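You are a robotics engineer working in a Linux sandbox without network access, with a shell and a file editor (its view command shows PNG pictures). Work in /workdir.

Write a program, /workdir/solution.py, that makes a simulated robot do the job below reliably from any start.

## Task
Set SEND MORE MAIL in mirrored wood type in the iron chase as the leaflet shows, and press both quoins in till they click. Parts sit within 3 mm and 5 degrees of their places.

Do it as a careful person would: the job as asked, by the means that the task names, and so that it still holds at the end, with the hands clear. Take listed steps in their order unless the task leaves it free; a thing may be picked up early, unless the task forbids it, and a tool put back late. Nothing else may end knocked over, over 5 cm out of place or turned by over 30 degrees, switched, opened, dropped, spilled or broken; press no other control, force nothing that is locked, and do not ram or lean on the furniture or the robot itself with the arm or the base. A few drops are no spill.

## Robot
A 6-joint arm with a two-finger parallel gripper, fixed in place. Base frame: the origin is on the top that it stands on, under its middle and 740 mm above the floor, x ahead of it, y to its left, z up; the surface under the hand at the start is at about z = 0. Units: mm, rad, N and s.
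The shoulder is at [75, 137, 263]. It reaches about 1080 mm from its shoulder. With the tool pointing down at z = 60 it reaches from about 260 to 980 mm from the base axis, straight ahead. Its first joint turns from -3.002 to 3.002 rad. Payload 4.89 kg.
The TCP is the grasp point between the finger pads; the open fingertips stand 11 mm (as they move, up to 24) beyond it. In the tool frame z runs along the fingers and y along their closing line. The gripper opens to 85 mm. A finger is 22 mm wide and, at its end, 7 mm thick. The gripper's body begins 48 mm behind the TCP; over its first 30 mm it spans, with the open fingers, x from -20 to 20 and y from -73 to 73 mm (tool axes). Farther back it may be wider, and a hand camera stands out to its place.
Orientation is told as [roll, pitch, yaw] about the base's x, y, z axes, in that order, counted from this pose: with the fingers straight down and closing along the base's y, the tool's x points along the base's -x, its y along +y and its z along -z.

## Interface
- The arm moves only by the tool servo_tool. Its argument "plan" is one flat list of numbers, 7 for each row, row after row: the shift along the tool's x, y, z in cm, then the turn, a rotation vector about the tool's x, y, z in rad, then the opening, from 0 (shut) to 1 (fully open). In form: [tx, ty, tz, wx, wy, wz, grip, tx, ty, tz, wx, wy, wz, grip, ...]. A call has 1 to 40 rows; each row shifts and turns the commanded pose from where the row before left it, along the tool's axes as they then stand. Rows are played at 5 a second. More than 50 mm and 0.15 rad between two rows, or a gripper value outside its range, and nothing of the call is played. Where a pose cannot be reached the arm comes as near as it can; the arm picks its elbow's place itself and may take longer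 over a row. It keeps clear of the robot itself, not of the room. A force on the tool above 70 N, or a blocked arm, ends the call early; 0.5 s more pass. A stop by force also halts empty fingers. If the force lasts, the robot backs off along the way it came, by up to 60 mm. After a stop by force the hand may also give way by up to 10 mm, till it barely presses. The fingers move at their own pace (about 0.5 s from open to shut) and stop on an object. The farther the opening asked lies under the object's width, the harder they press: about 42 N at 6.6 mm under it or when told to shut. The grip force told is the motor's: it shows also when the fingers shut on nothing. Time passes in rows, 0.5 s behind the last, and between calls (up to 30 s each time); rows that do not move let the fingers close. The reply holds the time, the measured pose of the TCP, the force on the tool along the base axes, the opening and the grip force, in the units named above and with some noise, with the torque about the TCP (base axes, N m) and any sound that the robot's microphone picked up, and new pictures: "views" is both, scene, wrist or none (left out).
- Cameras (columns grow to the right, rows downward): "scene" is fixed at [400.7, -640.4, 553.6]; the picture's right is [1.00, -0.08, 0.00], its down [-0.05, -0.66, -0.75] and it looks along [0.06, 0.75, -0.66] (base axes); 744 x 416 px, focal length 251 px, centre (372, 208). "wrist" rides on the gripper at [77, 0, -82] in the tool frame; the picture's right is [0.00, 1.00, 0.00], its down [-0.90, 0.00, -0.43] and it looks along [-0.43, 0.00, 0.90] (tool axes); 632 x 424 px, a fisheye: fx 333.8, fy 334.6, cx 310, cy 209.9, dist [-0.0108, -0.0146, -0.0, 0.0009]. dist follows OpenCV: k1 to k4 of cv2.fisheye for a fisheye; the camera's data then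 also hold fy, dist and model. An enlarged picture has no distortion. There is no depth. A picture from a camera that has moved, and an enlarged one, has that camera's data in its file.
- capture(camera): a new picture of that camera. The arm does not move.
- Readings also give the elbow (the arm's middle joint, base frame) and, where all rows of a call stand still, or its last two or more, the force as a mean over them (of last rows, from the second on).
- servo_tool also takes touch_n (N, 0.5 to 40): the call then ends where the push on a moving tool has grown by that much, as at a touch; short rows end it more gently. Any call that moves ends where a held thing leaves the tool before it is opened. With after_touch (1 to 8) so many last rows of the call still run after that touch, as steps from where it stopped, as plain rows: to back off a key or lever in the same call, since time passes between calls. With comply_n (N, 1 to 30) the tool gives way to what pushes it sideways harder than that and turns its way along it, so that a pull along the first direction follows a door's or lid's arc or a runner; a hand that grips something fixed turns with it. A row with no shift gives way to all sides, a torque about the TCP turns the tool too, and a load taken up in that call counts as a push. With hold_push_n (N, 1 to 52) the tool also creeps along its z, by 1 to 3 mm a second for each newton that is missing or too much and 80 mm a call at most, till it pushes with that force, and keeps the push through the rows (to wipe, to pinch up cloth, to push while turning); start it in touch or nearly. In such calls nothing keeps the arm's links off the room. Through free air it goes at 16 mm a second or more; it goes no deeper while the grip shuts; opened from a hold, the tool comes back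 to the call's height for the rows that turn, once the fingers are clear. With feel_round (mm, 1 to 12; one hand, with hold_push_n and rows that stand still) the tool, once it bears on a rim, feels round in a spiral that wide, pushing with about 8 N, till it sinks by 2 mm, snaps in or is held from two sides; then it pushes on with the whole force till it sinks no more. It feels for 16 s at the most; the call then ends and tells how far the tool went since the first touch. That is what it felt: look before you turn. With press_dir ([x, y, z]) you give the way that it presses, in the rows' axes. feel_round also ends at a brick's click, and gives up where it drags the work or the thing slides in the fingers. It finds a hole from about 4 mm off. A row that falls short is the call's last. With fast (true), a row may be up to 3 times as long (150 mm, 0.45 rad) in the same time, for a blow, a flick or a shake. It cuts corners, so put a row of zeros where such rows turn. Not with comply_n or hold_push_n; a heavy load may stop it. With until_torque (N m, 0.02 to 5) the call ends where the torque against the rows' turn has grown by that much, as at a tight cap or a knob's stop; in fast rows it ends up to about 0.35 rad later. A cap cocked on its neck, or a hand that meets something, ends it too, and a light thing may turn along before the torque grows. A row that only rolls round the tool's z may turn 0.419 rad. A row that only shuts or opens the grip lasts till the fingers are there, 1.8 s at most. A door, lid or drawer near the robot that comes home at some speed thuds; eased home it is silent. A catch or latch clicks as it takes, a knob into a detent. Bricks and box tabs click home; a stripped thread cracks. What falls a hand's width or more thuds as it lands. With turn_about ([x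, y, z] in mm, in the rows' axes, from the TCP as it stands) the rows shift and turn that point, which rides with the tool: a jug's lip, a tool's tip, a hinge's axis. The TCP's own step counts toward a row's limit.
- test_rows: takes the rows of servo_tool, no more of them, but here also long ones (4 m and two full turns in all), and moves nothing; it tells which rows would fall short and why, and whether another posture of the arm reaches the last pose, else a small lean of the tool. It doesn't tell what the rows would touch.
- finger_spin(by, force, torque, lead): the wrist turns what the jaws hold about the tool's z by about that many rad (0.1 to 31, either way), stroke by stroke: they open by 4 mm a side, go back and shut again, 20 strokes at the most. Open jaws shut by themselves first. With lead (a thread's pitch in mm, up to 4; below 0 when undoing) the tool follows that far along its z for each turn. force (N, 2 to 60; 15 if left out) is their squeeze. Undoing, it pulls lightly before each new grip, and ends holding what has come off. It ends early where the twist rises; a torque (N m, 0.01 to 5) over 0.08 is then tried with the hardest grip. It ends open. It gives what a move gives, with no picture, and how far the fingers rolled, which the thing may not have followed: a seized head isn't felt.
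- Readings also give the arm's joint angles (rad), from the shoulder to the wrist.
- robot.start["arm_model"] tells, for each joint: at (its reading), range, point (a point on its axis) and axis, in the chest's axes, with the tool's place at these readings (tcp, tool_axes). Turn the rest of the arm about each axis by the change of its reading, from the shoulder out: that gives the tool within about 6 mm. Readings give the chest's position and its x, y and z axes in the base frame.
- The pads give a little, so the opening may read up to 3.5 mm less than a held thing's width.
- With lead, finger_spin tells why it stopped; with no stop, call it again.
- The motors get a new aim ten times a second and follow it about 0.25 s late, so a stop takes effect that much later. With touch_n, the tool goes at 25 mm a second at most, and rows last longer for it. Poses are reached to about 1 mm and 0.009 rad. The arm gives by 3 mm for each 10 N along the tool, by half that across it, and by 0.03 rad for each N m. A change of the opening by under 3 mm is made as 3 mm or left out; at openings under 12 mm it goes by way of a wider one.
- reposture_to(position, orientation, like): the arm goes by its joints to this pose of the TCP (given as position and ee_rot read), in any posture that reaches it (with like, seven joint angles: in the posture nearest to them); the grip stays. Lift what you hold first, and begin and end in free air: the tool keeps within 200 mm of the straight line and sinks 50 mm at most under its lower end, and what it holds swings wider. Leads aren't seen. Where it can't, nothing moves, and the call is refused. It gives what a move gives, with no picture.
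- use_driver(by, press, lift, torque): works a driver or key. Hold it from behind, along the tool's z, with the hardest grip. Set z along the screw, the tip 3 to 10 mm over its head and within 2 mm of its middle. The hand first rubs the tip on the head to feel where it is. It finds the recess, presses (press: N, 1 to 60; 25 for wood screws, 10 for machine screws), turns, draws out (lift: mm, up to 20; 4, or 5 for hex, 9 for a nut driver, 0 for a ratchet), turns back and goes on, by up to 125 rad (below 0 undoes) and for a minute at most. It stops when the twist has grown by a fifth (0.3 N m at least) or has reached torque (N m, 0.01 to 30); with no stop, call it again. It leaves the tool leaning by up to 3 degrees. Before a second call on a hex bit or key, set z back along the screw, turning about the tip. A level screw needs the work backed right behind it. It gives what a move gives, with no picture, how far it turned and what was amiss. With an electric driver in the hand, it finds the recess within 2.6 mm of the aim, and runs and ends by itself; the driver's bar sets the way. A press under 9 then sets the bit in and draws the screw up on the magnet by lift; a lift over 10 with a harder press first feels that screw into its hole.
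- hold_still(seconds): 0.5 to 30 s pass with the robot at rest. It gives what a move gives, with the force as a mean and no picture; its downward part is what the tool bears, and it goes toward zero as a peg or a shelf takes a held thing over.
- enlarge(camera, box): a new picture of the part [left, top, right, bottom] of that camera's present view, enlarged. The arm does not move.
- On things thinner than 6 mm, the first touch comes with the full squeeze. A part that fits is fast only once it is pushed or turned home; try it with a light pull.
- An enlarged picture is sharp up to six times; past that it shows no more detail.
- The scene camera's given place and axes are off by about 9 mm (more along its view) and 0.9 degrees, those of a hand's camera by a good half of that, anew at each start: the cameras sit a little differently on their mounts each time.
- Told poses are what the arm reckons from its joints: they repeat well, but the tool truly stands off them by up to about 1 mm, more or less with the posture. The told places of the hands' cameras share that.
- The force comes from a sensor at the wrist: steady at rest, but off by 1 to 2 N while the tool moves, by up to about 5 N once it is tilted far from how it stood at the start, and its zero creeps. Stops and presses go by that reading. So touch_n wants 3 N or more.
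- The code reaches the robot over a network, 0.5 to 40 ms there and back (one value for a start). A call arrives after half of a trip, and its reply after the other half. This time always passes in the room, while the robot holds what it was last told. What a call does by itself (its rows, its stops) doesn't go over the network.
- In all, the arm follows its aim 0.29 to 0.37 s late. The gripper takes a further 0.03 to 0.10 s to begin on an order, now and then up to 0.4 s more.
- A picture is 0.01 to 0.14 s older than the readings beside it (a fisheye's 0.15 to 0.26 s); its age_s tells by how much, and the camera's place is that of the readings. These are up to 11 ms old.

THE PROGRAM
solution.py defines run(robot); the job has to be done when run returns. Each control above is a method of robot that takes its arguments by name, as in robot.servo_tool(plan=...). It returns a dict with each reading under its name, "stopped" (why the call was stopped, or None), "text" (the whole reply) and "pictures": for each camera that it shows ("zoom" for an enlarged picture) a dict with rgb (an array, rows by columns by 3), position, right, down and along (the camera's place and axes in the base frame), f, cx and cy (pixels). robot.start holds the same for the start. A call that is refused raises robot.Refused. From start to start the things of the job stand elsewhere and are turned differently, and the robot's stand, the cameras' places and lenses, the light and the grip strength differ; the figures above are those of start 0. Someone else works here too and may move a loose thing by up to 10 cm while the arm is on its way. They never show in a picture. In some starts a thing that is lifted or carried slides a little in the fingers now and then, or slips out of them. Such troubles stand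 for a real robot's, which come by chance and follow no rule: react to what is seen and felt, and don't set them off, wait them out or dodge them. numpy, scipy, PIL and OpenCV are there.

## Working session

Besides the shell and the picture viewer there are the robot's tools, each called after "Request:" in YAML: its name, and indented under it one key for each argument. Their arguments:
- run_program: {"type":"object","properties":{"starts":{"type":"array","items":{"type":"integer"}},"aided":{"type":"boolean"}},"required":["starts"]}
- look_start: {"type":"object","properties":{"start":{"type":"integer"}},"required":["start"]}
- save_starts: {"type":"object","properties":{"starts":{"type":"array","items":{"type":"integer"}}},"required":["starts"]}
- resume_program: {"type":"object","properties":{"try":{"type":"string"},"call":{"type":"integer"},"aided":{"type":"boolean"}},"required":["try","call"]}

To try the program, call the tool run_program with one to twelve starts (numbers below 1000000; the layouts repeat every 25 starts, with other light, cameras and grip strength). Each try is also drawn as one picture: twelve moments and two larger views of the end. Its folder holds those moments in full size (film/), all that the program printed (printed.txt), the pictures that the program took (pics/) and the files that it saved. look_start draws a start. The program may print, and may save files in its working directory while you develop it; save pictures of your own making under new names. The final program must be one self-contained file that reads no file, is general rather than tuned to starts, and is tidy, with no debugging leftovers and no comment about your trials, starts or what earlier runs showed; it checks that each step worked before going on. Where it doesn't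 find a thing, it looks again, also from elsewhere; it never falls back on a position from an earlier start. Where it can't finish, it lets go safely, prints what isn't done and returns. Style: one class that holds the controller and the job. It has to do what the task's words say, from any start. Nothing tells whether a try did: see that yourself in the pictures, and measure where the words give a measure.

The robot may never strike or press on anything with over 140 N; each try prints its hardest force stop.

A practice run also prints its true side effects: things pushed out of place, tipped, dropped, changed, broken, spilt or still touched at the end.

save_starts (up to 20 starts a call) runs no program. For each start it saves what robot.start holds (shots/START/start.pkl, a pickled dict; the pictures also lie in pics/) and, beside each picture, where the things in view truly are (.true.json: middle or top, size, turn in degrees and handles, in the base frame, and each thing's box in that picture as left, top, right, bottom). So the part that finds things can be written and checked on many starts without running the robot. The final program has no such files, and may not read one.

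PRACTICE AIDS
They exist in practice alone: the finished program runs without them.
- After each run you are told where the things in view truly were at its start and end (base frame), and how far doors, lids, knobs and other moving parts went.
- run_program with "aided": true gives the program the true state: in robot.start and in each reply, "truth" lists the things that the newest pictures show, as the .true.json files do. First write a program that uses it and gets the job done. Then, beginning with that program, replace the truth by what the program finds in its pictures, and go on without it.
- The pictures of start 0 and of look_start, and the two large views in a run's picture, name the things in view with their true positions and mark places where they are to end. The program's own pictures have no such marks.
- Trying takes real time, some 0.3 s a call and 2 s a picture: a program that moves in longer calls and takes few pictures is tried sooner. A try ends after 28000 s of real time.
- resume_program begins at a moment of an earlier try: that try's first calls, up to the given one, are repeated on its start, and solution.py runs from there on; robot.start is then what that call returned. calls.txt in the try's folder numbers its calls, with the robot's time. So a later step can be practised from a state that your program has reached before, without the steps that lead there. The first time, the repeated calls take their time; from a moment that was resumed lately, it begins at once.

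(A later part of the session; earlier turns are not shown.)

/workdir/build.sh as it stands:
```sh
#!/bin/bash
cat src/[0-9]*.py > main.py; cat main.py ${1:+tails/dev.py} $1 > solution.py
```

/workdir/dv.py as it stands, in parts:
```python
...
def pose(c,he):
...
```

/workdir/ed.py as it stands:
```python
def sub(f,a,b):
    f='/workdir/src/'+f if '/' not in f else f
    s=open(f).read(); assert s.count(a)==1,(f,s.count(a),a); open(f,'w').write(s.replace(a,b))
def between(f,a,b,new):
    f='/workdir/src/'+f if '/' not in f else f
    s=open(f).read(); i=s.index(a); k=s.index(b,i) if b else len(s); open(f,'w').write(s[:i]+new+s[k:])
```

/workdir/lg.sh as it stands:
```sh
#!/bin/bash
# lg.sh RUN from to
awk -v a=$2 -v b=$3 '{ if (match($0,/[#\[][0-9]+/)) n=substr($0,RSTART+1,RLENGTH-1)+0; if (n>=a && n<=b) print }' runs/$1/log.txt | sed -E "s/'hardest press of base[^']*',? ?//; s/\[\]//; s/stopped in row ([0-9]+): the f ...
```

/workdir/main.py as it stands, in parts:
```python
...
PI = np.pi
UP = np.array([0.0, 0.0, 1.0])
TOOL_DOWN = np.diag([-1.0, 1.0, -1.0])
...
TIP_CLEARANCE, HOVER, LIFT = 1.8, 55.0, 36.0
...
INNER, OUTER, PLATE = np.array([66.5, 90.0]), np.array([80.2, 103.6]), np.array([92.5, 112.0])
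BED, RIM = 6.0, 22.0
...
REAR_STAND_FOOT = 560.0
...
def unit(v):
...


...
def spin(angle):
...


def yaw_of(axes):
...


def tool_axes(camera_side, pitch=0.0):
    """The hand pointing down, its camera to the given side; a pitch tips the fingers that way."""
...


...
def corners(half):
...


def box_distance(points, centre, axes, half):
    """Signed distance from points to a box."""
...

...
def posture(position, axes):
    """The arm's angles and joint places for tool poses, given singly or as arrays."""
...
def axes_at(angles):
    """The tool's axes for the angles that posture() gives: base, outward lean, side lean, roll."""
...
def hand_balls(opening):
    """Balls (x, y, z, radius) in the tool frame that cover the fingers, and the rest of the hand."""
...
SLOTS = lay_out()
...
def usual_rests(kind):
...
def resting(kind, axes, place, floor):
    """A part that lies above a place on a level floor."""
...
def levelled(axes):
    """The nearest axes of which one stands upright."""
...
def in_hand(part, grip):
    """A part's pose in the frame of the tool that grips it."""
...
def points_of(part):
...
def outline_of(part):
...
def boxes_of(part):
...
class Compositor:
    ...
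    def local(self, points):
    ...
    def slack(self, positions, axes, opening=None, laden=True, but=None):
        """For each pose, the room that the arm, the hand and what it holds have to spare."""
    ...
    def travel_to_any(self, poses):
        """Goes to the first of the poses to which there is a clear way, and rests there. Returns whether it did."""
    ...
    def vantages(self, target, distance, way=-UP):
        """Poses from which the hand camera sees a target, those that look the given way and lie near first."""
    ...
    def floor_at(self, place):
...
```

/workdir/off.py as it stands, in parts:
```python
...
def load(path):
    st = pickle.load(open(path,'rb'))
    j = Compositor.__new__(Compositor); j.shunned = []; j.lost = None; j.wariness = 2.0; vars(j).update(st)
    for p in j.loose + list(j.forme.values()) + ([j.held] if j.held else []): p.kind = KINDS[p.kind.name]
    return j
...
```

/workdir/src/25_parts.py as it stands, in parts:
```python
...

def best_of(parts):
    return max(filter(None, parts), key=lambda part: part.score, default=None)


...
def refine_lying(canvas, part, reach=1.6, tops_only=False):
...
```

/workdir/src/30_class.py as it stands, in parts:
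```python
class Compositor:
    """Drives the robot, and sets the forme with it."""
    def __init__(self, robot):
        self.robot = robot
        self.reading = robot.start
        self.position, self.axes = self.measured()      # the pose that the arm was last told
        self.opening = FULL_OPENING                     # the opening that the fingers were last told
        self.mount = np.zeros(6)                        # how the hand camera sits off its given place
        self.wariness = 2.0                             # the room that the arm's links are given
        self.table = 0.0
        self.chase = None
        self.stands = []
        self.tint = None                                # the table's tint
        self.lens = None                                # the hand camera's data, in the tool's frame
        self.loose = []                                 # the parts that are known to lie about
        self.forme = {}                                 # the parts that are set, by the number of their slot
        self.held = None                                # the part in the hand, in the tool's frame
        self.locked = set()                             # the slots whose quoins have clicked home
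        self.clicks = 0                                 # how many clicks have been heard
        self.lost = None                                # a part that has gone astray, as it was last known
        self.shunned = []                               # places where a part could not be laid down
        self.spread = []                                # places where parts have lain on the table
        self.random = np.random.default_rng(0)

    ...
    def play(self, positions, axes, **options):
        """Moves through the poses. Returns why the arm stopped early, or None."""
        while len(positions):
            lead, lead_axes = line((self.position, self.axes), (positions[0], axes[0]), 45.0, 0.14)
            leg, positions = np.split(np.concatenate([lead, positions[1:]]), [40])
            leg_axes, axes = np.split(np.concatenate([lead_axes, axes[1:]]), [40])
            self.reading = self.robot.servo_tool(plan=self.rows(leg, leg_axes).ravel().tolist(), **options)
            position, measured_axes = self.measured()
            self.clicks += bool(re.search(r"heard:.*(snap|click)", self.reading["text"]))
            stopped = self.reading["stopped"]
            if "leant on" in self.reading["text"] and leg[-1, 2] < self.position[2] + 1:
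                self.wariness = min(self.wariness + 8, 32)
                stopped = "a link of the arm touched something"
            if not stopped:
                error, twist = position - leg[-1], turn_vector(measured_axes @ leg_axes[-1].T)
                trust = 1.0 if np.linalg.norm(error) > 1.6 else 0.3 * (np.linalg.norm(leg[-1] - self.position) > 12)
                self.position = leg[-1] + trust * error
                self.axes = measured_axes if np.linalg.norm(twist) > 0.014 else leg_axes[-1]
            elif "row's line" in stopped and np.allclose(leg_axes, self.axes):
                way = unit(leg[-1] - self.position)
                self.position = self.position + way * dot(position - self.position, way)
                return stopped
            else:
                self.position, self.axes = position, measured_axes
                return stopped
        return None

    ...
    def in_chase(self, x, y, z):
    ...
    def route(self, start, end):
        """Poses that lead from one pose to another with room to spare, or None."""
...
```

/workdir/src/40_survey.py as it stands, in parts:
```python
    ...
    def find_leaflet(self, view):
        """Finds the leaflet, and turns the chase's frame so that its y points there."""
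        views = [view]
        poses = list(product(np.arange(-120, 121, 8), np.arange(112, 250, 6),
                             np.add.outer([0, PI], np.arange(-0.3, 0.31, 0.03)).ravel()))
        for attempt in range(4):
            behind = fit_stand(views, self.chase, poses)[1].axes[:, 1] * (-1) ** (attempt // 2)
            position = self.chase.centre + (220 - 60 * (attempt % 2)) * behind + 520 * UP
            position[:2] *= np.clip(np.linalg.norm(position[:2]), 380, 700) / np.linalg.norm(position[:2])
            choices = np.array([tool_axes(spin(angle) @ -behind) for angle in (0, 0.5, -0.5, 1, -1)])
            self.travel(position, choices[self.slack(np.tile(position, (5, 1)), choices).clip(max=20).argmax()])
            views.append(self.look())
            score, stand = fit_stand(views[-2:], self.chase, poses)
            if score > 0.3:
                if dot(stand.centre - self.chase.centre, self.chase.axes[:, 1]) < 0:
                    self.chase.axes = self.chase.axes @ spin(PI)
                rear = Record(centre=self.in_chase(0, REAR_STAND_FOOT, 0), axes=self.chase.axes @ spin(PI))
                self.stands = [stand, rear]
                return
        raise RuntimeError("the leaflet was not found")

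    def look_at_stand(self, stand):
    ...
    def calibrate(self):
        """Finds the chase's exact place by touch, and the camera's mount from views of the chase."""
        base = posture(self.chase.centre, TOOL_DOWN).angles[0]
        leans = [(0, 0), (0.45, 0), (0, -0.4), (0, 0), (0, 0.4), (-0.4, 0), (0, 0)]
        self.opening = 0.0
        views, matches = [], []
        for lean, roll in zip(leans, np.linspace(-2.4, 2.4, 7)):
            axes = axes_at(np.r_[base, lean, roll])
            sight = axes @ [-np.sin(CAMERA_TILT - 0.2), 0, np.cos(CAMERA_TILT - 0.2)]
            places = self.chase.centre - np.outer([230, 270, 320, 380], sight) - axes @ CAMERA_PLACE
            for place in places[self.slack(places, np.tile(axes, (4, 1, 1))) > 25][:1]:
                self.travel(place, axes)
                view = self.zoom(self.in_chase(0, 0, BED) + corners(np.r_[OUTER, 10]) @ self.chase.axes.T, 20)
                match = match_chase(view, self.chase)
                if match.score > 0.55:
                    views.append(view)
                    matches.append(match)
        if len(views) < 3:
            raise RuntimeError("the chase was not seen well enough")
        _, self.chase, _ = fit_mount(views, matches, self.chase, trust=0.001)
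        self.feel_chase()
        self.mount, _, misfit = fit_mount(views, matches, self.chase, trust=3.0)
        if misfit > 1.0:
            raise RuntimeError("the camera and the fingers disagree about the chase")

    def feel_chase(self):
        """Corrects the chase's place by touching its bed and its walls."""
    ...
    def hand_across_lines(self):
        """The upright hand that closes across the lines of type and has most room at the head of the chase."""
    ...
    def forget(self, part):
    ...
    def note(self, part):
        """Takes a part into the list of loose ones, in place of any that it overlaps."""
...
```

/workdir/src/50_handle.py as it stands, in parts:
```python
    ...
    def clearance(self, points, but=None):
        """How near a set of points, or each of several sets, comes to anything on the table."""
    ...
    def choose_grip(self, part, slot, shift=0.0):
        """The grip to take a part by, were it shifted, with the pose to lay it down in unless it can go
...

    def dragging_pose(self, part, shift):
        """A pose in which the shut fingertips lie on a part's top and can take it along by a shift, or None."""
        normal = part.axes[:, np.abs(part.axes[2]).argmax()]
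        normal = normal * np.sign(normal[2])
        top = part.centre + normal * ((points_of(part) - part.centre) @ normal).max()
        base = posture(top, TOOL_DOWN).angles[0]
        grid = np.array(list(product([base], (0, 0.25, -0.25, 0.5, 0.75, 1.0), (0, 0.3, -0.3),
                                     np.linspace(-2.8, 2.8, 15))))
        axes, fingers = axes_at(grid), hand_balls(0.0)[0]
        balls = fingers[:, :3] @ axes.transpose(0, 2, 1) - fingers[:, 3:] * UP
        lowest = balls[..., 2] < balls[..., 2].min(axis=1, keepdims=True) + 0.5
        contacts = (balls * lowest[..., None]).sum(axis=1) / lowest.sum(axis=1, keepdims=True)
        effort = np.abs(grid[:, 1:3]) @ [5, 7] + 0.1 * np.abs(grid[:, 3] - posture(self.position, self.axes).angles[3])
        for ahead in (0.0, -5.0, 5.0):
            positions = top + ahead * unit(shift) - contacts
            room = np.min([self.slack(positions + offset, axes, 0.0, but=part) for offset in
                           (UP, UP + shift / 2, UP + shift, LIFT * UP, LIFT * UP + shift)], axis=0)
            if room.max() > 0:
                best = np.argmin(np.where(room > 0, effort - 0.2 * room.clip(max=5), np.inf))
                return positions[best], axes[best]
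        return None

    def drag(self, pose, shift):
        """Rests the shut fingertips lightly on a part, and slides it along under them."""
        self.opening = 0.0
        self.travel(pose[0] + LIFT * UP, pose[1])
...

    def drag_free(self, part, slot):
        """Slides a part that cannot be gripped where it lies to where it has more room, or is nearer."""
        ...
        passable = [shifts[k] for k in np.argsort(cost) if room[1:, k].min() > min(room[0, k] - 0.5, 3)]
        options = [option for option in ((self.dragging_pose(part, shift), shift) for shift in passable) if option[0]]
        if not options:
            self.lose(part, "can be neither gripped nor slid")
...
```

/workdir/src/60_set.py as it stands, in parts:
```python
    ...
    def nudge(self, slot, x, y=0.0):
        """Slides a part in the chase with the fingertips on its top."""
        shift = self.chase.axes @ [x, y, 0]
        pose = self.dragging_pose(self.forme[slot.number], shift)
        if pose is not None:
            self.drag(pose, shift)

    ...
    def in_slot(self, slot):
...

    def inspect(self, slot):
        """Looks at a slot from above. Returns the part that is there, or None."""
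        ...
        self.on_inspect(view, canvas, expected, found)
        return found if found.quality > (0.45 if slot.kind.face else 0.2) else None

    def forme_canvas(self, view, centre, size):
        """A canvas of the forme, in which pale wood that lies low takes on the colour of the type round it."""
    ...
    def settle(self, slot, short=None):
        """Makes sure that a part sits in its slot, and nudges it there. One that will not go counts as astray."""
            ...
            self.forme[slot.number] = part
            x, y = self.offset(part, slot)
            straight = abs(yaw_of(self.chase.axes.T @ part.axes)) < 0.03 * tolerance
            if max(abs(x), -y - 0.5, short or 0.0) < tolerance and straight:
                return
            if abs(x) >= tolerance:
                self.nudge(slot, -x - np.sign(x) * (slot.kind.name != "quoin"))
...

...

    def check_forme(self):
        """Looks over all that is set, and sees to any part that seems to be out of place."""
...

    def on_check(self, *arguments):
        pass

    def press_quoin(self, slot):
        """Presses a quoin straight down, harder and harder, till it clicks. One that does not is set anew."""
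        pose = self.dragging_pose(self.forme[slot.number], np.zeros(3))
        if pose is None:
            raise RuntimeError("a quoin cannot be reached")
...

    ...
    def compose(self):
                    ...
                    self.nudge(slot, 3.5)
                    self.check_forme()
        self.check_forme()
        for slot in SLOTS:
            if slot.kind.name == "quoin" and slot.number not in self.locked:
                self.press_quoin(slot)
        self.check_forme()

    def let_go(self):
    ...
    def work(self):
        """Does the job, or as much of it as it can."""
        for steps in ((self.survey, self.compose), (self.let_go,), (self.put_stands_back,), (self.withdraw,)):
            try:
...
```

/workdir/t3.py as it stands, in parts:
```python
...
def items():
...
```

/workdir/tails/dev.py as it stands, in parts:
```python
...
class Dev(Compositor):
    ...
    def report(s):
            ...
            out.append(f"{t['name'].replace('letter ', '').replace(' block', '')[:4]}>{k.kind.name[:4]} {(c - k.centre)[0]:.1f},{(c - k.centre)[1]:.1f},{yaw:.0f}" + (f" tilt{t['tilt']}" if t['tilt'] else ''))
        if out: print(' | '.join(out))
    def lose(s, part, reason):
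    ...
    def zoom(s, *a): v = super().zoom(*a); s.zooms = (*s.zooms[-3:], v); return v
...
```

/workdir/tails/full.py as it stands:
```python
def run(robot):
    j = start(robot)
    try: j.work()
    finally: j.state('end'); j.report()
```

Request:
run_program:
  starts: [3,4]
  aided: true

```text
start 3: the program ran to its end; ended at 1173 s after 703 calls; force stops 0; side effects: none; picture: runs/030_start3/film.png
truly, at the start (base frame, mm): side furniture strip middle [879.0, 20.0, 8.0], turned -43.0 degrees; letter s block middle [300.0, -261.0, 12.0], turned -9.0 degrees; letter e block middle [457.0, -469.0, 12.0], turned 103.0 degrees; letter n block middle [482.0, -152.0, 12.0], turned 73.0 degrees; letter d block middle [681.0, -491.0, 12.0], turned -111.0 degrees; thin reglet strip middle [965.0, -43.0, 4.0], turned -29.0 degrees; letter m block middle [637.0, -418.0, 12.0], turned 156.0 degrees; letter o block middle [466.0, -316.0, 12.0], turned 3.0 degrees; letter r block middle [789.0, -319.0, 12.0], turned -151.0 degrees; letter e block middle [567.0, -205.0, 12.0], turned 171.0 degrees; thin reglet strip middle [1078.0, 66.0, 4.0], turned -15.0 degrees; letter m block middle [412.0, -268.0, 12.0], turned -138.0 degrees; letter a block middle [578.0, -320.0, 12.0], turned -132.0 degrees; letter i block middle [638.0, -230.0, 12.0], turned -168.0 degrees; letter l block middle [559.0, -133.0, 12.0], turned 151.0 degrees; blank spacer middle [800.0, 291.0, 8.0], turned 53.0 degrees
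truly, at the end (base frame, mm): side furniture strip middle [636.0, -109.0, 14.0], turned 45.0 degrees; letter s block middle [678.0, 4.0, 18.0], turned 45.0 degrees; letter e block middle [651.0, -94.0, 18.0], turned 45.0 degrees; letter n block middle [640.0, -33.0, 18.0], turned 45.0 degrees; letter d block middle [618.0, -56.0, 18.0], turned 45.0 degrees; thin reglet strip middle [701.0, -80.0, 14.0], turned -135.0 degrees; letter m block middle [747.0, -70.0, 18.0], turned 45.0 degrees; letter o block middle [688.0, -57.0, 18.0], turned 45.0 degrees; letter r block middle [669.0, -76.0, 18.0], turned 45.0 degrees; letter e block middle [660.0, -14.0, 18.0], turned 45.0 degrees; thin reglet strip middle [665.0, -44.0, 14.0], turned 45.0 degrees; letter m block middle [711.0, -34.0, 18.0], turned 45.0 degrees; letter a block middle [724.0, -93.0, 18.0], turned 45.0 degrees; letter i block middle [708.0, -108.0, 18.0], turned -135.0 degrees; letter l block middle [696.0, -120.0, 18.0], turned 45.0 degrees; blank spacer middle [683.0, -133.0, 14.0], turned 45.0 degrees
The forme is set, and both quoins have clicked home.
side>side -0.4,-0.6,-0 | s>S -0.8,-0.9,-0 | e>E -0.7,-0.6,-0 | n>N -0.4,-0.2,-0 | d>D -0.7,-0.9,-0 | thin>regl -0.5,-0.8,180 tilt180 | m>M -0.4,-1.0,-0 | o>O -0.9,-0.6,-0 | r>R -0.3,-0.6,-0 | e>E -0.8,-0.9,-0 | thin>regl -0.5,-0.4,-0 | m>M -0.4,-0.6,-0 | a>A -0.4,-1.0,-0 | i>I -0.8,-0.3,180 | l>L -0.3,-0.3,-0 | blan>spac -0.7,-0.3,-0

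start 4: the program crashed; ended at 675 s after 279 calls; force stops 0; side effects: none; picture: runs/030_start4/film.png
truly, at the start (base frame, mm): side furniture strip middle [394.0, -118.0, 8.0], turned -86.0 degrees; letter s block middle [438.0, -805.0, 12.0], turned 7.0 degrees; letter e block middle [458.0, -643.0, 12.0], turned -160.0 degrees; letter n block middle [516.0, -906.0, 12.0], turned -69.0 degrees; letter d block middle [110.0, -810.0, 12.0], turned 59.0 degrees; thin reglet strip middle [644.0, -250.0, 4.0], turned 76.0 degrees; letter m block middle [306.0, -612.0, 12.0], turned 145.0 degrees; letter o block middle [278.0, -720.0, 12.0], turned -56.0 degrees; letter r block middle [449.0, -889.0, 12.0], turned 170.0 degrees; letter e block middle [355.0, -925.0, 12.0], turned -174.0 degrees; thin reglet strip middle [363.0, -350.0, 4.0], turned -21.0 degrees; letter m block middle [392.0, -679.0, 12.0], turned -168.0 degrees; letter a block middle [353.0, -747.0, 12.0], turned -80.0 degrees; letter i block middle [514.0, -744.0, 12.0], turned 80.0 degrees; letter l block middle [539.0, -512.0, 12.0], turned 52.0 degrees; blank spacer middle [419.0, -258.0, 8.0], turned -115.0 degrees
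truly, at the end (base frame, mm): side furniture strip middle [394.0, -118.0, 8.0], turned -86.0 degrees; letter s block middle [276.0, -417.0, 18.0], turned 90.0 degrees; letter e block middle [276.0, -443.0, 18.0], turned 90.0 degrees; letter n block middle [276.0, -471.0, 18.0], turned -90.0 degrees; letter d block middle [110.0, -801.0, 12.0], turned 59.0 degrees; thin reglet strip middle [644.0, -250.0, 4.0], turned 76.0 degrees; letter m block middle [306.0, -612.0, 12.0], turned 145.0 degrees; letter o block middle [278.0, -720.0, 12.0], turned -56.0 degrees; letter r block middle [449.0, -889.0, 12.0], turned 170.0 degrees; letter e block middle [355.0, -925.0, 12.0], turned -174.0 degrees; thin reglet strip middle [363.0, -350.0, 4.0], turned -21.0 degrees; letter m block middle [392.0, -679.0, 12.0], turned -168.0 degrees; letter a block middle [353.0, -747.0, 12.0], turned -80.0 degrees; letter i block middle [514.0, -744.0, 12.0], turned 80.0 degrees; letter l block middle [539.0, -512.0, 12.0], turned 52.0 degrees; blank spacer middle [419.0, -258.0, 8.0], turned -115.0 degrees
beside it was in the way of the fingers
189 the D can be neither gripped nor slid
201 the D can be neither gripped nor slid
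214 the D can be neither gripped nor slid
227 the D can be neither gripped nor slid
239 the D can be neither gripped nor slid
252 the D can be neither gripped nor slid
266 the D can be neither gripped nor slid
267 the D can be neither gripped nor slid
279 the D can be neither gripped nor slid
Traceback (most recent call last):
  File "solution.py", line 1802, in persist
    return step(*arguments)
  File "solution.py", line 1890, in fill
    def fill(s, slot): s.say('FILL', slot.number, slot.kind.name); os.path.exists(f'state_s{slot.number:02d}.pkl') or s.state(f's{slot.number:02d}'); super().fill(slot)
                                                                                                                                                      ~~~~~~~~~~~~^^^^^^
  File "solution.py", line 1817, in fill
    self.advance(slot)
    ~~~~~~~~~~~~^^^^^^
  File "solution.py", line 1782, in advance
    self.drag_free(parts[-1], slot)
    ~~~~~~~~~~~~~~^^^^^^^^^^^^^^^^^
  File "solution.py", line 1550, in drag_free
    self.lose(part, "can be neither gripped nor slid")
    ~~~~~~~~~^^^^^^^^^^^^^^^^^^^^^^^^^^^^^^^^^^^^^^^^^
  File "solution.py", line 1917, in lose
    super().lose(part, reason)
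    ~~~~~~~~~~~~^^^^^^^^^^^^^^
  File "solution.py", line 1308, in lose
    raise RuntimeError(f"the {part.kind.name} {reason}")
RuntimeError: the D can be neither gripped nor slid

During handling of the above exception, another exception occurred:

Traceback (most recent call last):
  File "solution.py", line 1942, in run
    try: j.work()
         ~~~~~~^^
  File "solution.py", line 1854, in work
    self.persist(step)
    ~~~~~~~~~~~~^^^^^^
  File "solution.py", line 1802, in persist
    return step(*arguments)
  File "solution.py", line 1825, in compose
    self.persist(self.fill, slot, times=8)
    ~~~~~~~~~~~~^^^^^^^^^^^^^^^^^^^^^^^^^^
  File "solution.py", line 1804, in persist
    self.on_trouble(trouble)
    ~~~~~~~~~~~~~~~^^^^^^^^^
  File "solution.py", line 1899, in on_trouble
    if s.troubles > 9: raise KeyError('too many troubles')
                       ^^^^^^^^^^^^^^^^^^^^^^^^^^^^^^^^^^^
KeyError: 'too many troubles'
```

```bash
cd /workdir; cp -r src src_ctx5a; n=$(grep "FILL 16" runs/030_start3/log.txt | head -1 | tr -dc '0-9 ' | cut -d' ' -f1); ./lg.sh 030_start3 $((n+20)) 703 130 | grep -v "enlarge\|check" | awk 'NR<=24 || /snap|INSP|FILL|short|DRAG/' ; ./lg.sh 030_start4 158 190 140; f=$(ls runs/030_start3/pics/*zoom.png | tail -1); python3 mont.py v/b.png 1 800 $f
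```

```text
 #566 t955 rows3 [-209.4 -51.3 71.1] F [0.2, -0.1, -0.3] op 16.8 36.2 
 #567 t960 rows18 [-0.8 -73.5 76.3] F [0.2, 0.1, -0.7] op 16.8 35.6 
 #568 t960 rows1 [-0.2 -73.3 72.5] F [0.4, 0.0, -0.1] op 16.8 35.6 
 #569 t961 rows1 [-0.3 -73.5 61.6] F [-0.1, -0.2, 0.1] op 16.8 35.8 
 #570 t963 rows7 T [0.3 -73.5 55.8] F [0.4, 0.6, -0.3] op 16.8 35.9 ['STOP5
 #571 t964 rows1 [-0.1 -73.5 64.1] F [-0.2, 0.4, -0.7] op 16.8 36.1 
 #572 t965 rows1 [-1.7 -73.5 72.7] F [0.2, 0.3, -0.8] op 16.8 35.5 
 #573 t966 rows1 [-1.7 -73.5 62.1] F [-0.2, 0.5, -0.4] op 16.8 36.2 
 #574 t967 rows7 T [-1.7 -73.7 56.7] F [-0.1, 0.3, 0.0] op 16.8 36.0 ['STOP6
 #575 t968 rows1 [-1.7 -73.5 65. ] F [-0.1, 0.2, -0.3] op 16.8 35.5 
 #576 t969 rows1 [1.1 -73.6 72.2] F [-0.1, 0.0, -0.6] op 16.8 35.7 
 #577 t970 rows1 [1. -73.8 62.1] F [-0.7, 0.0, 0.0] op 16.8 35.7 
 #578 t972 rows7 T [0.7 -73.7 48.7] F [0.0, 0.2, -0.4] op 16.8 35.7 
 #579 t973 rows1 [1. -73.8 54.5] F [-0.3, 0.3, -1.0] op 16.8 35.8 
 #580 t975 rows7 T [1. -61.9 54.5] F [0.7, -0.4, -0.2] op 16.8 35.0 ['STOP7
 #581 t977 rows1 [1. -61.9 54.5] F [0.0, 0.1, 0.0] op 20.8 0.1 
 #582 t978 rows2 [1. -61.9 54.5] F [-0.2, 0.2, -0.1] op 20.8 0.0 
 #583 t979 rows2 [1.2 -62.1 65.8] F [-0.5, 0.1, -0.5] op 20.8 0.0 
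 #584 t981 rows5 [-0. -80.3 61.1] F [-0.4, 0.2, 0.0] op 0.0 35.3 
 #585 t983 rows5 T [-0. -80.4 42.3] F [-0.6, -0.1, -0.1] op 0.0 35.4 
 #586 t984 rows6 T [-0.2 -76.3 42.4] F [0.8, -1.5, -0.1] op 0.0 35.9 ['STOP5
 #587 t985 rows1 [0.1 -79.1 42.2] F [-0.3, -0.1, 0.0] op 0.0 35.7 
 #588 t986 rows1 [-0.1 -79.1 61.5] F [0.2, -0.1, -0.2] op 0.0 35.4 
[588] short -0.2
[588] FILL 17 quoin
[630] INSPECT quoin off [-0.6 -1.2 0. ] yaw -1.1 q 0.71
[630] FILL 18 quoin
[660] INSPECT quoin off [0.1 -1.2 0. ] yaw 0.0 q 0.7
[664] INSPECT spacer off [-0. 3.2 0. ] yaw 0.5 q 0.96
 #677 t1130 rows1 [32.8 -80.8 53. ] F [-4.7, 2.1, 30.5] op 0.0 34.2 ['heard: snap']
 #687 t1143 rows1 [-32.8 -81.4 52.9] F [-4.2, 0.1, 17.7] op 0.0 34.4 ['heard: snap']
[692] INSPECT spacer off [0.4 3.7 0. ] yaw 0.0 q 0.95
 #158 t240 rows2 [-2.4 58. 65.2] F [0.2, 0.1, -0.2] op 46.8 0.1 
 #159 t242 rows5 [-2.3 22.2 61. ] F [-0.3, -0.1, 0.2] op 0.0 39.7 
 #160 t244 rows5 T [-2.3 22.1 41.9] F [0.0, -0.1, 0.1] op 0.0 40.1 
 #161 t246 rows11 T [-2.5 36.7 42.4] F [0.7, 0.0, 0.4] op 0.0 40.0 ['STOP11
 #162 t247 rows1 [-2.4 33.8 41.4] F [0.1, 0.2, 0.1] op 0.0 40.2 
 #163 t248 rows1 [-2.4 34.1 61. ] F [0.1, -0.3, -0.2] op 0.0 40.1 
[163] short -0.4
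 #164 t250 rows6 [-55.6 68.9 88.2] F [0.4, 0.6, 0.1] op 0.0 39.8 
 #165 enlarge
[165] INSPECT N off [-0.8 -0.1 0. ] yaw 0.4 q 0.79
[165] FILL 3 D
[165] grip D at [-340.5 236.1 10. ] up [0. 0. 1.] yaw -29.9 q 0.58 None 0.8s
[165] DRAG [-338.2 232.3 48.8] [12. -0. 0.] [-95.8 -14.3 0.1 46.1]
 #166 t268 rows21 [-338.5 230.7 85.5] F [-0.2, 0.9, 0.6] op 0.0 40.0 
 #167 t270 rows6 T [-338.3 232.2 55.2] F [-0.5, 0.3, 0.7] op 0.0 39.9 
 #168 t272 rows6 T [-338.8 231.9 49. ] F [-0.1, 0.3, 2.0] op 0.0 40.0 ['STOP6
 #169 t273 rows1 [-338.8 232. 48.8] F [-0.4, 0.9, 3.0] op 0.0 39.8 
 #170 t274 rows4 T [-327.1 231.7 48.5] F [-0.4, -0.9, 3.0] op 0.0 39.7 
 #171 t276 rows2 [-326.6 232. 98.9] F [-0.1, 0.3, -0.3] op 0.0 40.5 
[171] note D at [-328.5 236.1 10. ] up [0. 0. 1.] yaw -29.9 q 0.58
 #172 enlarge
[172] note D at [-332.1 236.3 10. ] up [0. 0. 1.] yaw -30.2 q 0.65
[172] grip D at [-332.1 236.3 10. ] up [0. 0. 1.] yaw -30.2 q 0.65 (array([-98.8, -23.5, 8.9, 19.6]), np.float64(0.4363323129985824), np.flo
 #173 t280 rows13 [-349.3 246.5 76.3] F [-0.3, 0.7, 0.3] op 56.4 0.1 
 #174 enlarge
[174] note D at [-331.3 235.1 10. ] up [0. 0. 1.] yaw -31.9 q 0.83
 #175 t281 rows1 [-337.5 239.1 50.6] F [-0.5, 0.8, 0.8] op 56.4 0.0 
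 #176 t283 rows6 T [-329.8 233.3 31. ] F [-0.5, 0.8, 0.2] op 56.4 0.0 ['the forearm leant on something, up to 22 N']
[176] TROUBLE the D or something beside it was in the way of the fingers
 #177 t284 rows3 [-329.9 233.3 31.1] F [-0.4, 0.7, 0.8] op 56.4 0.0 ['the forearm leant on something, up to 22 N']
 #178 t285 rows3 [-331.8 235.2 45.6] F [-0.1, 0.5, 0.0] op 56.4 0.0 ['the forearm leant on something, up to 21 N']
 #179 t287 rows3 [-336. 238.2 65.2] F [-0.6, 0.7, 0.0] op 56.4 0.1 
[179] FILL 3 D
 #180 t291 rows17 [-382.3 280.3 341.8] F [-0.1, 0.3, -0.4] op 85.2 0.2 
 #181 capture
 #182 enlarge
 #183 enlarge
 #184 t296 rows15 [-344.9 218.4 143.9] F [0.2, -0.6, 0.3] op 85.2 0.1 
 #185 enlarge
 #186 t302 rows26 [-347.7 262.6 142.6] F [0.2, 0.2, 0.1] op 85.2 0.0 
 #187 enlarge
 #188 t307 rows21 [-350.4 217.6 142.7] F [-0.6, 0.5, 0.4] op 85.2 0.2 
 #189 enlarge
[189] STUDY D at [-331.1 235.4 10. ] up [0. 0. 1.] yaw -30.5 q 0.80 -> D at [-331.5 235.2 10. ] up [-0. 0. 1.] yaw -29.9 q 0.73 False TRUE l
[189] note D at [-331.5 235.2 10. ] up [-0. 0. 1.] yaw -29.9 q 0.73
[189] grip D at [-331.5 235.2 10. ] up [-0. 0. 1.] yaw -29.9 q 0.73 None 0.8s
[189] TROUBLE the D can be neither gripped nor slid
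 #190 t337 rows3 [-350.4 217.7 142.8] F [-0.8, 0.9, 0.2] op 85.2 0.0 
[190] FILL 3 D
```

View /workdir/v/b.png

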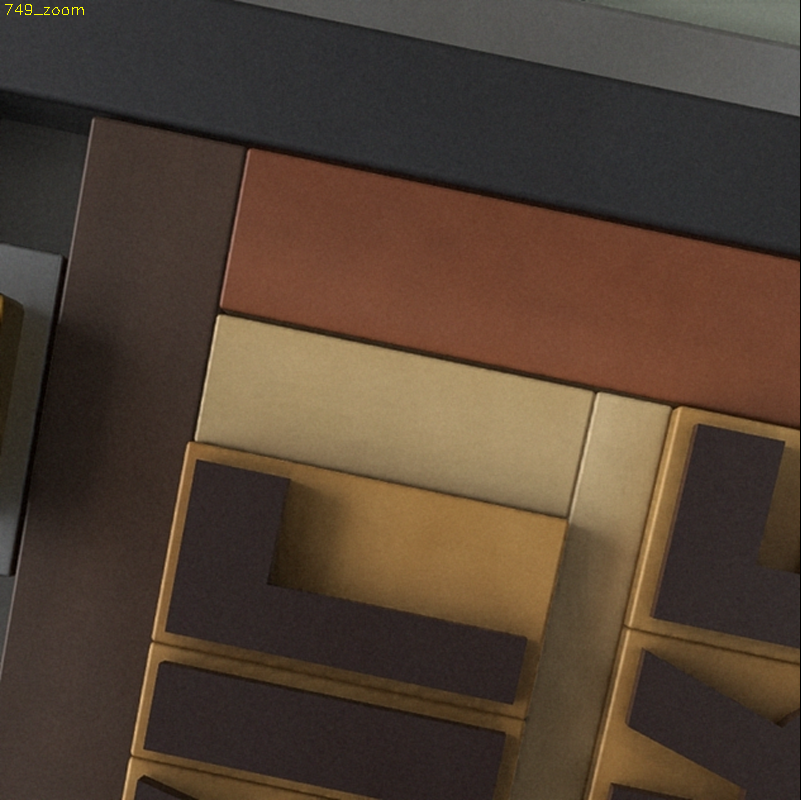

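```bash
cd /workdir && python3 - <<'EOF'
from ed import *
sub('40_survey.py','''                rear = Record(centre=self.in_chase(0, REAR_STAND_FOOT, 0), axes=self.chase.axes @ spin(PI))
                self.stands = [stand, rear]
                return
        raise RuntimeError("the leaflet was not found")
''','''                self.stands = [stand, self.rear_stand()]
                return
        raise RuntimeError("the leaflet was not found")

    def rear_stand(self):
        return Record(centre=self.in_chase(0, REAR_STAND_FOOT, 0), axes=self.chase.axes @ spin(PI))
''')
sub('40_survey.py','''        self.feel_chase()
''','''        self.feel_chase()
        self.stands[1] = self.rear_stand()
''')
sub('30_class.py','self.wariness = 2.0 ','self.wariness = 7.0 ')
sub('30_class.py','min(self.wariness + 8, 32)','min(self.wariness + 6, 25)')
sub('50_handle.py','(0, 0.25, -0.25, 0.5, 0.75, 1.0), (0, 0.3, -0.3),','(0, 0.25, -0.25, -0.5, 0.5, 0.75, 1.0), (0, 0.3, -0.3, 0.6, -0.6),')
sub('50_handle.py','np.linspace(-2.8, 2.8, 15))))','np.linspace(-2.8, 2.8, 9))))')
sub('/workdir/off.py','j.wariness = 2.0;','')
sub('/workdir/off.py','vars(j).update(st)','vars(j).update(st); j.wariness = 7.0')
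EOF
./build.sh; cat > t22.py <<'EOF'
from off import *
import copy
def fake_drag(s, pose, shift): s.log.append(f'drag{np.linalg.norm(shift):.0f}' + ('' if s.route((s.position, s.axes), (pose[0] + LIFT * UP, pose[1])) is not None else '-NOROUTE'))
Compositor.drag = fake_drag; Compositor.look_again = lambda s, p: p
def plan(j, slot):
    j.log = []
    for step in range(8):
        part = [p for p in j.loose if p.kind is slot.kind][-1]
        g = j.choose_grip(part, slot)
        if g is None:
            j.opening = 0.0
            try: j.drag_free(part, slot)
            except RuntimeError as e: return False
            continue
        j.opening = g.opening
        if j.route((j.position,j.axes),(g.position-HOVER*g.axes[:,2], g.axes)) is None: j.log.append('NOROUTE'); return False
        j.forget(part); held = j.held = in_hand(part, g); j.opening = g.width
        end = g.landing or g.end; r = j.route((g.position + LIFT * UP, g.axes), (end[0] + (LIFT if g.landing else 10) * UP, end[1])); j.held = None
        if r is None: j.log.append('NOLADEN'); return False
        if g.landing is None: return True
        j.log.append('shift'); pos, ax = g.landing
        j.note(resting(part.kind, levelled(ax@held.axes), pos+ax@held.centre, j.table)); j.position, j.axes = pos-HOVER*ax[:,2], ax
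    return False
if __name__ == '__main__':
  n = int(sys.argv[1])
  for path in sys.argv[2:]:
    j0 = load(path); j0.stands[1] = j0.stands[1] if hasattr(j0.stands[1], 'home') else j0.rear_stand(); rng = np.random.default_rng(5); T = time.time(); bad = drags = k = 0
    while k < n:
        slot = SLOTS[rng.choice([5, 12, 4, 16, 17, 15, 14])]
        loc = np.r_[rng.uniform(-500, 500), rng.uniform(-330, 260), 0]; c = j0.in_chase(*loc); r = np.linalg.norm(c)
        if np.linalg.norm(loc) > 500 or not 240 < r < 1095 or (loc[0] > 0) == bool(slot.kind.face) and abs(loc[0]) > 200: continue
        part = resting(slot.kind, spin(rng.uniform(0, 6.3)) @ usual_rests(slot.kind)[-1], c, j0.table)
        j = copy.copy(j0); j.loose = [p for p in j0.loose if p.kind is not slot.kind and np.linalg.norm(p.centre - c) < 900]; j.spread = list(j0.spread); j.loose = [p for p in j.loose if box_distance(outline_of(part), *boxes_of(p)[0]).min() > 25]
        if j.clearance(outline_of(part)) < 15: continue
        k += 1; j.note(part); j.position, j.axes = j.in_chase(0, -60, 120), j.hand_across_lines()
        ok = plan(j, slot); drags += any('drag' in l for l in j.log)
        if not ok or len(j.log) > 4 or any('NO' in l for l in j.log): bad += not ok; print('  ', ok, slot.kind.name, loc.round(), round(r), j.log, flush=True)
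    print(path, 'bad', bad, 'drags', drags, 'of', n, round(time.time() - T), 's', flush=True)
EOF
(timeout 560 python3 t22.py 60 runs/015_start0/state_survey.pkl runs/018_start{1,5}/state_survey.pkl > /tmp/a.txt &  timeout 560 python3 t22.py 60 runs/018_start7/state_survey.pkl runs/030_start{3,4}/state_s00.pkl; wait; cat /tmp/a.txt)
```

```text
runs/018_start7/state_survey.pkl bad 0 drags 0 of 60 20 s
   False spacer [ 309. -240.    0.] 1078 []
   False reglet [ 323. -237.    0.] 1086 []
   False quoin [ 197. -327.    0.] 1074 []
   False reglet [ 324. -194.    0.] 1056 []
   False spacer [ 435. -115.    0.] 1088 []
   False reglet [ 447. -109.    0.] 1094 []
   False quoin [ 339. -196.    0.] 1068 []
runs/030_start3/state_s00.pkl bad 7 drags 5 of 60 337 s
runs/030_start4/state_s00.pkl bad 0 drags 0 of 60 22 s
   False foot strip [ 306. -143.    0.] 1078 []
   False reglet [ 213. -218.    0.] 1068 []
   False spacer [397. -53.   0.] 1090 []
runs/015_start0/state_survey.pkl bad 3 drags 5 of 60 264 s
   False spacer [ 309. -240.    0.] 1079 []
   False reglet [ 323. -237.    0.] 1087 []
   False reglet [ 324. -194.    0.] 1059 []
   False quoin [ 339. -196.    0.] 1072 []
```

```bash
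cd /workdir && cat > t23.py <<'EOF'
import json,glob,numpy as np
from off import *
for s in range(12):
    T={}
    for f in glob.glob(f'shots/{s}/pics/*.true.json'):
        d=json.load(open(f)); d=d if isinstance(d,list) else d.get('things',d)
        for t in d:
            c=t.get('centre') or t.get('middle') or t.get('top'); T[(t['name'],round(c[0]))]=c
    r=sorted(((round(np.hypot(*c[:2])),n[0][:12],round(np.degrees(np.arctan2(c[1],c[0])))) for n,c in T.items()),reverse=True)
    print(s,len(r),r[:4],r[-1])
for p in glob.glob('runs/01[578]_start*/state_survey.pkl'):
    j=load(p); print(p[5:16], j.chase.centre.round(), round(np.degrees(yaw_of(j.chase.axes))), [(q.kind.name[:4],round(np.linalg.norm(q.centre)),j.local(q.centre)[:2].round().tolist()) for q in j.loose if np.linalg.norm(q.centre)>990])
EOF
python3 t23.py
```

```text
0 16 [(1094, 'thin reglet ', -9), (979, 'thin reglet ', 11), (956, 'letter o blo', -19), (919, 'side furnitu', -4)] (404, 'letter a blo', -20)
1 16 [(1020, 'thin reglet ', -3), (959, 'side furnitu', 23), (873, 'letter d blo', -6), (863, 'thin reglet ', 14)] (328, 'letter m blo', -11)
2 16 [(1022, 'side furnitu', 12), (1008, 'thin reglet ', 2), (962, 'thin reglet ', -9), (948, 'letter e blo', -16)] (475, 'letter n blo', -22)
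3 16 [(1080, 'thin reglet ', 4), (966, 'thin reglet ', -3), (879, 'side furnitu', 1), (851, 'letter r blo', -22)] (398, 'letter s blo', -41)
4 16 [(1043, 'letter n blo', -60), (996, 'letter r blo', -63), (991, 'letter e blo', -69), (916, 'letter s blo', -61)] (411, 'side furnitu', -17)
5 16 [(1052, 'thin reglet ', 5), (944, 'blank spacer', 7), (841, 'thin reglet ', 29), (828, 'letter d blo', 3)] (266, 'letter m blo', -13)
6 16 [(967, 'thin reglet ', -6), (963, 'blank spacer', 20), (874, 'thin reglet ', 12), (868, 'letter s blo', -16)] (443, 'letter e blo', -24)
7 16 [(1055, 'letter m blo', -10), (1046, 'letter i blo', -16), (978, 'letter e blo', -12), (938, 'letter o blo', -2)] (333, 'thin reglet ', 28)
8 16 [(1063, 'side furnitu', -3), (979, 'thin reglet ', 5), (922, 'letter e blo', -12), (895, 'thin reglet ', 0)] (350, 'letter d blo', -33)
9 16 [(1012, 'blank spacer', -41), (948, 'thin reglet ', -35), (878, 'letter m blo', -61), (825, 'letter n blo', -73)] (338, 'letter m blo', -68)
10 16 [(953, 'side furnitu', -1), (887, 'thin reglet ', 20), (865, 'letter a blo', -21), (849, 'thin reglet ', -12)] (231, 'letter s blo', -29)
11 16 [(966, 'letter e blo', -49), (948, 'letter l blo', -62), (944, 'letter d blo', -79), (925, 'letter n blo', -73)] (418, 'thin reglet ', -42)
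015_start0/ [760. -82.  -0.] 45 [('regl', 1094, [163.0, -290.0]), ('quoi', 1045, [373.0, -9.0])]
018_start7/ [647. -18.   0.] 135 [('M', 1058, [-392.0, -167.0]), ('I', 1048, [-444.0, -66.0])]
017_start10 [654. -46.  -0.] 45 []
018_start3/ [689. -81.  -0.] 45 [('regl', 1081, [380.0, -171.0])]
018_start4/ [ 345. -470.    0.] 90 [('E', 993, [-457.0, -9.0]), ('N', 1045, [-438.0, -171.0]), ('R', 998, [-421.0, -105.0])]
018_start5/ [654.  24.  -0.] 45 [('spac', 1023, [307.0, -209.0])]
015_start10 [654. -46.  -0.] 45 []
018_start1/ [690. -11.   1.] 45 [('regl', 1022, [206.0, -262.0]), ('quoi', 1050, [428.0, -32.0])]Traceback (most recent call last):
  File "/workdir/t23.py", line 12, in <module>
    j=load(p); print(p[5:16], j.chase.centre.round(), round(np.degrees(yaw_of(j.chase.axes))), [(q.kind.name[:4],round(np.linalg.norm(q.centre)),j.local(q.centre)[:2].round().tolist()) for q in j.loose if np.linalg.norm(q.centre)>990])
                              ^^^^^^^^^^^^^^
AttributeError: 'NoneType' object has no attribute 'centre'
```

```bash
cd /workdir && python3 - <<'EOF'
from ed import *
between('50_handle.py','    def dragging_pose(','    def drag(self','''    def fingertip_poses(self, part):
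        """The poses in which the shut fingertips can lie on a part's top: where, and at what effort."""
        level = np.argsort(np.abs(part.axes[2]))
        normal = part.axes[:, level[2]] * np.sign(part.axes[2, level[2]])
        top = part.centre + normal * ((points_of(part) - part.centre) @ normal).max()
        reaches = [(k, share * (part.kind.half[k] - 4)) for k in level[:2] for share in (0.5, 1.0)]
        spots = np.array([0 * UP] + [sign * length * part.axes[:, k] for k, length in reaches for sign in (1, -1)])
        grid = np.array(list(product([posture(top, TOOL_DOWN).angles[0]], (0, 0.25, -0.25, -0.5, 0.5, 0.65, 0.8, 0.95),
                                     (0, 0.3, -0.3, 0.6, -0.6), np.linspace(-PI, PI, 9)[1:-1])))
        towards_chase = posture(top, tool_axes(self.chase.axes[:, 0])).angles[3]
        grid[:, 3] += (towards_chase + PI / 8) % (PI / 4) - PI / 8 if self.floor_at(top) > self.table else 0
        axes, fingers = axes_at(grid), hand_balls(0.0)[0]
        balls = fingers[:, :3] @ axes.transpose(0, 2, 1) - fingers[:, 3:] * UP
        lowest = balls[..., 2] < balls[..., 2].min(axis=1, keepdims=True) + 0.5
        contacts = (balls * lowest[..., None]).sum(axis=1) / lowest.sum(axis=1, keepdims=True)
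        effort = np.abs(grid[:, 1:3]) @ [5, 7] + 0.1 * np.abs(grid[:, 3] - posture(self.position, self.axes).angles[3])
        spot, turned = np.indices((len(spots), len(grid))).reshape(2, -1)
        positions, axes = top + spots[spot] - contacts[turned], axes[turned]
        room = np.minimum(*(self.slack(positions + height * UP, axes, 0.0, but=part) for height in (1, LIFT)))
        effort = effort[turned] + 0.1 * np.linalg.norm(spots[spot], axis=1) - 0.2 * room.clip(max=5)
        return Record(positions=positions[room > 0], axes=axes[room > 0], spots=spots[spot][room > 0],
                      effort=effort[room > 0])

    def dragging_pose(self, part, poses, shift):
        """The best of the fingertip poses for taking a part along by a shift, or None."""
        order = np.argsort(poses.effort + 0.2 * np.linalg.norm(np.cross(poses.spots, unit(shift)), axis=1))[:120]
        for group in np.split(order, [15]):
            if len(group):
                room = np.min([self.slack(poses.positions[group] + offset, poses.axes[group], 0.0, but=part)
                               for offset in (UP + shift / 2, UP + shift, LIFT * UP + shift)], axis=0)
                for best in group[room > 0]:
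                    return poses.positions[best], poses.axes[best]
        return None

''')
sub('50_handle.py','''        options = [option for option in ((self.dragging_pose(part, shift), shift) for shift in passable) if option[0]]
''','''        poses = self.fingertip_poses(part)
        options = [(self.dragging_pose(part, poses, shift), shift) for shift in passable]
        options = [option for option in options if option[0] is not None]
''')
sub('60_set.py','''        shift = self.chase.axes @ [x, y, 0]
        pose = self.dragging_pose(self.forme[slot.number], shift)
''','''        part, shift = self.forme[slot.number], self.chase.axes @ [x, y, 0]
        pose = self.dragging_pose(part, self.fingertip_poses(part), shift)
''')
sub('60_set.py','''        pose = self.dragging_pose(self.forme[slot.number], np.zeros(3))
''','''        quoin = self.forme[slot.number]
        pose = self.dragging_pose(quoin, self.fingertip_poses(quoin), np.zeros(3))
''')
EOF
./build.sh; sed -i 's/not 240 < r < 1095/not RMIN < r < RMAX/; s/^  n = int(sys.argv\[1\])/  n, RMIN, RMAX = map(int, sys.argv[1].split(","))/' t22.py
(timeout 560 python3 t22.py 14,1030,1095 runs/015_start0/state_survey.pkl runs/018_start5/state_survey.pkl > /tmp/a.txt &  timeout 560 python3 t22.py 14,1030,1095 runs/030_start3/state_s00.pkl runs/018_start7/state_survey.pkl ; wait; cat /tmp/a.txt)
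```

```text
   False quoin [ 345. -199.    0.] 1074 []
   False reglet [443. -94.   0.] 1082 []
   False spacer [ 298. -226.    0.] 1061 []
runs/030_start3/state_s00.pkl bad 3 drags 7 of 14 60 s
runs/018_start7/state_survey.pkl bad 0 drags 3 of 14 34 s
   False quoin [354. -96.   0.] 1083 []
   True reglet [335. -87.   0.] 1063 ['drag22', 'drag22', 'drag110', 'shift', 'shift', 'shift']
   False reglet [ 335. -120.    0.] 1084 []
   False I [ 193. -258.    0.] 1086 []
runs/015_start0/state_survey.pkl bad 3 drags 6 of 14 92 s
   False side strip [ 429. -150.    0.] 1086 []
   False quoin [484. -39.   0.] 1078 []
   False reglet [ 358. -259.    0.] 1094 []
runs/018_start5/state_survey.pkl bad 3 drags 6 of 14 79 s
```

```bash
cd /workdir && python3 - <<'EOF'
from ed import *
between('60_set.py','    def check_forme(','    def on_check','''    def doubtful_slots(self):
        """Looks over all that is set. Returns the slots whose parts seem to be out of place."""
        if not self.travel_to_any(self.vantages(self.in_chase(0, 0, RIM), 270)):
            raise RuntimeError("there is no place to look at the forme from")
        view = self.zoom(self.in_chase(0, 0, RIM) + corners(np.r_[INNER, 5]) @ self.chase.axes.T, 12)
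        canvas, doubtful = self.forme_canvas(view, self.in_chase(0, 0, RIM), 270), []
        for slot in [SLOTS[number] for number in sorted(self.forme) if SLOTS[number].kind.name != "foot strip"]:
            found = refine_lying(canvas, self.in_slot(slot), tops_only=True)
            self.on_check(view, slot, found)
            if not is_there(found) or self.misplacement(found, slot) > 2.4:
                doubtful.append(slot)
        return doubtful

    def tidy_forme(self):
        for slot in self.doubtful_slots():
            self.settle(slot)

    def confirm_forme(self):
        """Looks at the locked forme, and touches it no more."""
        for slot in self.doubtful_slots():
            part = self.inspect(slot)
            if part is None or self.misplacement(part, slot) > 3.0:
                raise RuntimeError(f"the {slot.kind.name} seems to be out of place in the locked forme")

''')
sub('60_set.py','''    def inspect(self, slot):''','''    def misplacement(self, part, slot):
        """How badly a part sits: aside, short of its slot, or askew. It cannot lie beyond its slot."""
        x, y = self.offset(part, slot)
        return max(abs(x), -y - 0.5, abs(yaw_of(self.chase.axes.T @ part.axes)) / 0.03)

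    def inspect(self, slot):''')
sub('60_set.py','return found if found.quality > (0.45 if slot.kind.face else 0.2) else None','return found if is_there(found) else None')
sub('60_set.py','''            x, y = self.offset(part, slot)
            straight = abs(yaw_of(self.chase.axes.T @ part.axes)) < 0.03 * tolerance
            if max(abs(x), -y - 0.5, short or 0.0) < tolerance and straight:
                return
''','''            if max(self.misplacement(part, slot), short or 0.0) < tolerance:
                return
            x = self.offset(part, slot)[0]
''')
sub('25_parts.py','''def best_of(parts):''','''def is_there(part):
    """Whether a part that was rated in the forme is borne out."""
    return part.quality > (0.45 if part.kind.face else 0.2)


def best_of(parts):''')
sub('60_set.py','''                    self.check_forme()
        self.check_forme()
''','''                    self.tidy_forme()
        if not self.locked:
            self.tidy_forme()
''')
sub('60_set.py','''                self.press_quoin(slot)
        self.check_forme()
''','''                self.press_quoin(slot)
''')
sub('60_set.py','(self.survey, self.compose), (self.let_go,)','(self.survey, self.compose, self.confirm_forme), (self.let_go,)')
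sub('/workdir/tails/dev.py',"""        if out: print(' | '.join(out))""","""        off = [o for o in out if 'tilt' in o and 'tilt180' not in o or max(map(abs, map(float, o.split()[1].split(',')[:2]))) > 1.6 or min(int(o.split()[1].split(',')[2]) % 180, -int(o.split()[1].split(',')[2]) % 180) > 1 or abs(int(o.split()[1].split(',')[2])) > 90 and o[0] in 'sedmral' and o[1] == '>']
        print(len(out), 'checked; off:', ' | '.join(off))
        print('leans', sum('leant' in l for l in open('log.txt')), 'drags', sum('DRAG' in l for l in open('log.txt')))""")
EOF
./build.sh tails/full.py; python3 t7.py runs/015_start0/state_*.pkl runs/018_start1/state_*.pkl runs/030_start4/state_s00.pkl
```

```text
runs/015_start0/state_survey.pkl []
9 reglet NONE [ 163.1 -290.3    4.3] 1094.0 0.2s
   drag [-8.5  8.5  0. ] [-18.8  37.2   1.1 -91.4] True
[1, 1, 1, 1, 3, 1, 1, 1, 1, 4, 1, 1, 1, 1, 1, 1, 1, 3, 3] 6
runs/018_start1/state_survey.pkl []
9 reglet NONE [ 205.7 -261.6    4.3] 1022.0 0.2s
   drag [-64.7  26.8   0. ] [-11.   28.6   0.  -90. ] True
18 quoin NONE [428.  -32.1   9. ] 1050.0 0.4s
   drag [-64.7  26.8   0. ] [  8.   37.2   0.  -90. ] True
[1, 1, 1, 1, 3, 1, 1, 1, 1, 4, 2, 1, 1, 1, 1, 1, 1, 3, 4] 21
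runs/030_start4/state_s00.pkl []
3 D NONE [-340.5  236.1   10. ] 818.0 0.8s
   drag [12. -0.  0.] [-95.8 -14.3   0.1  45.2] True
[1, 1, 2, 3, 3, 1, 2, 2, 2, 3, 1, 1, 1, 1, 1, 1, 1, 2, 2] 10
```

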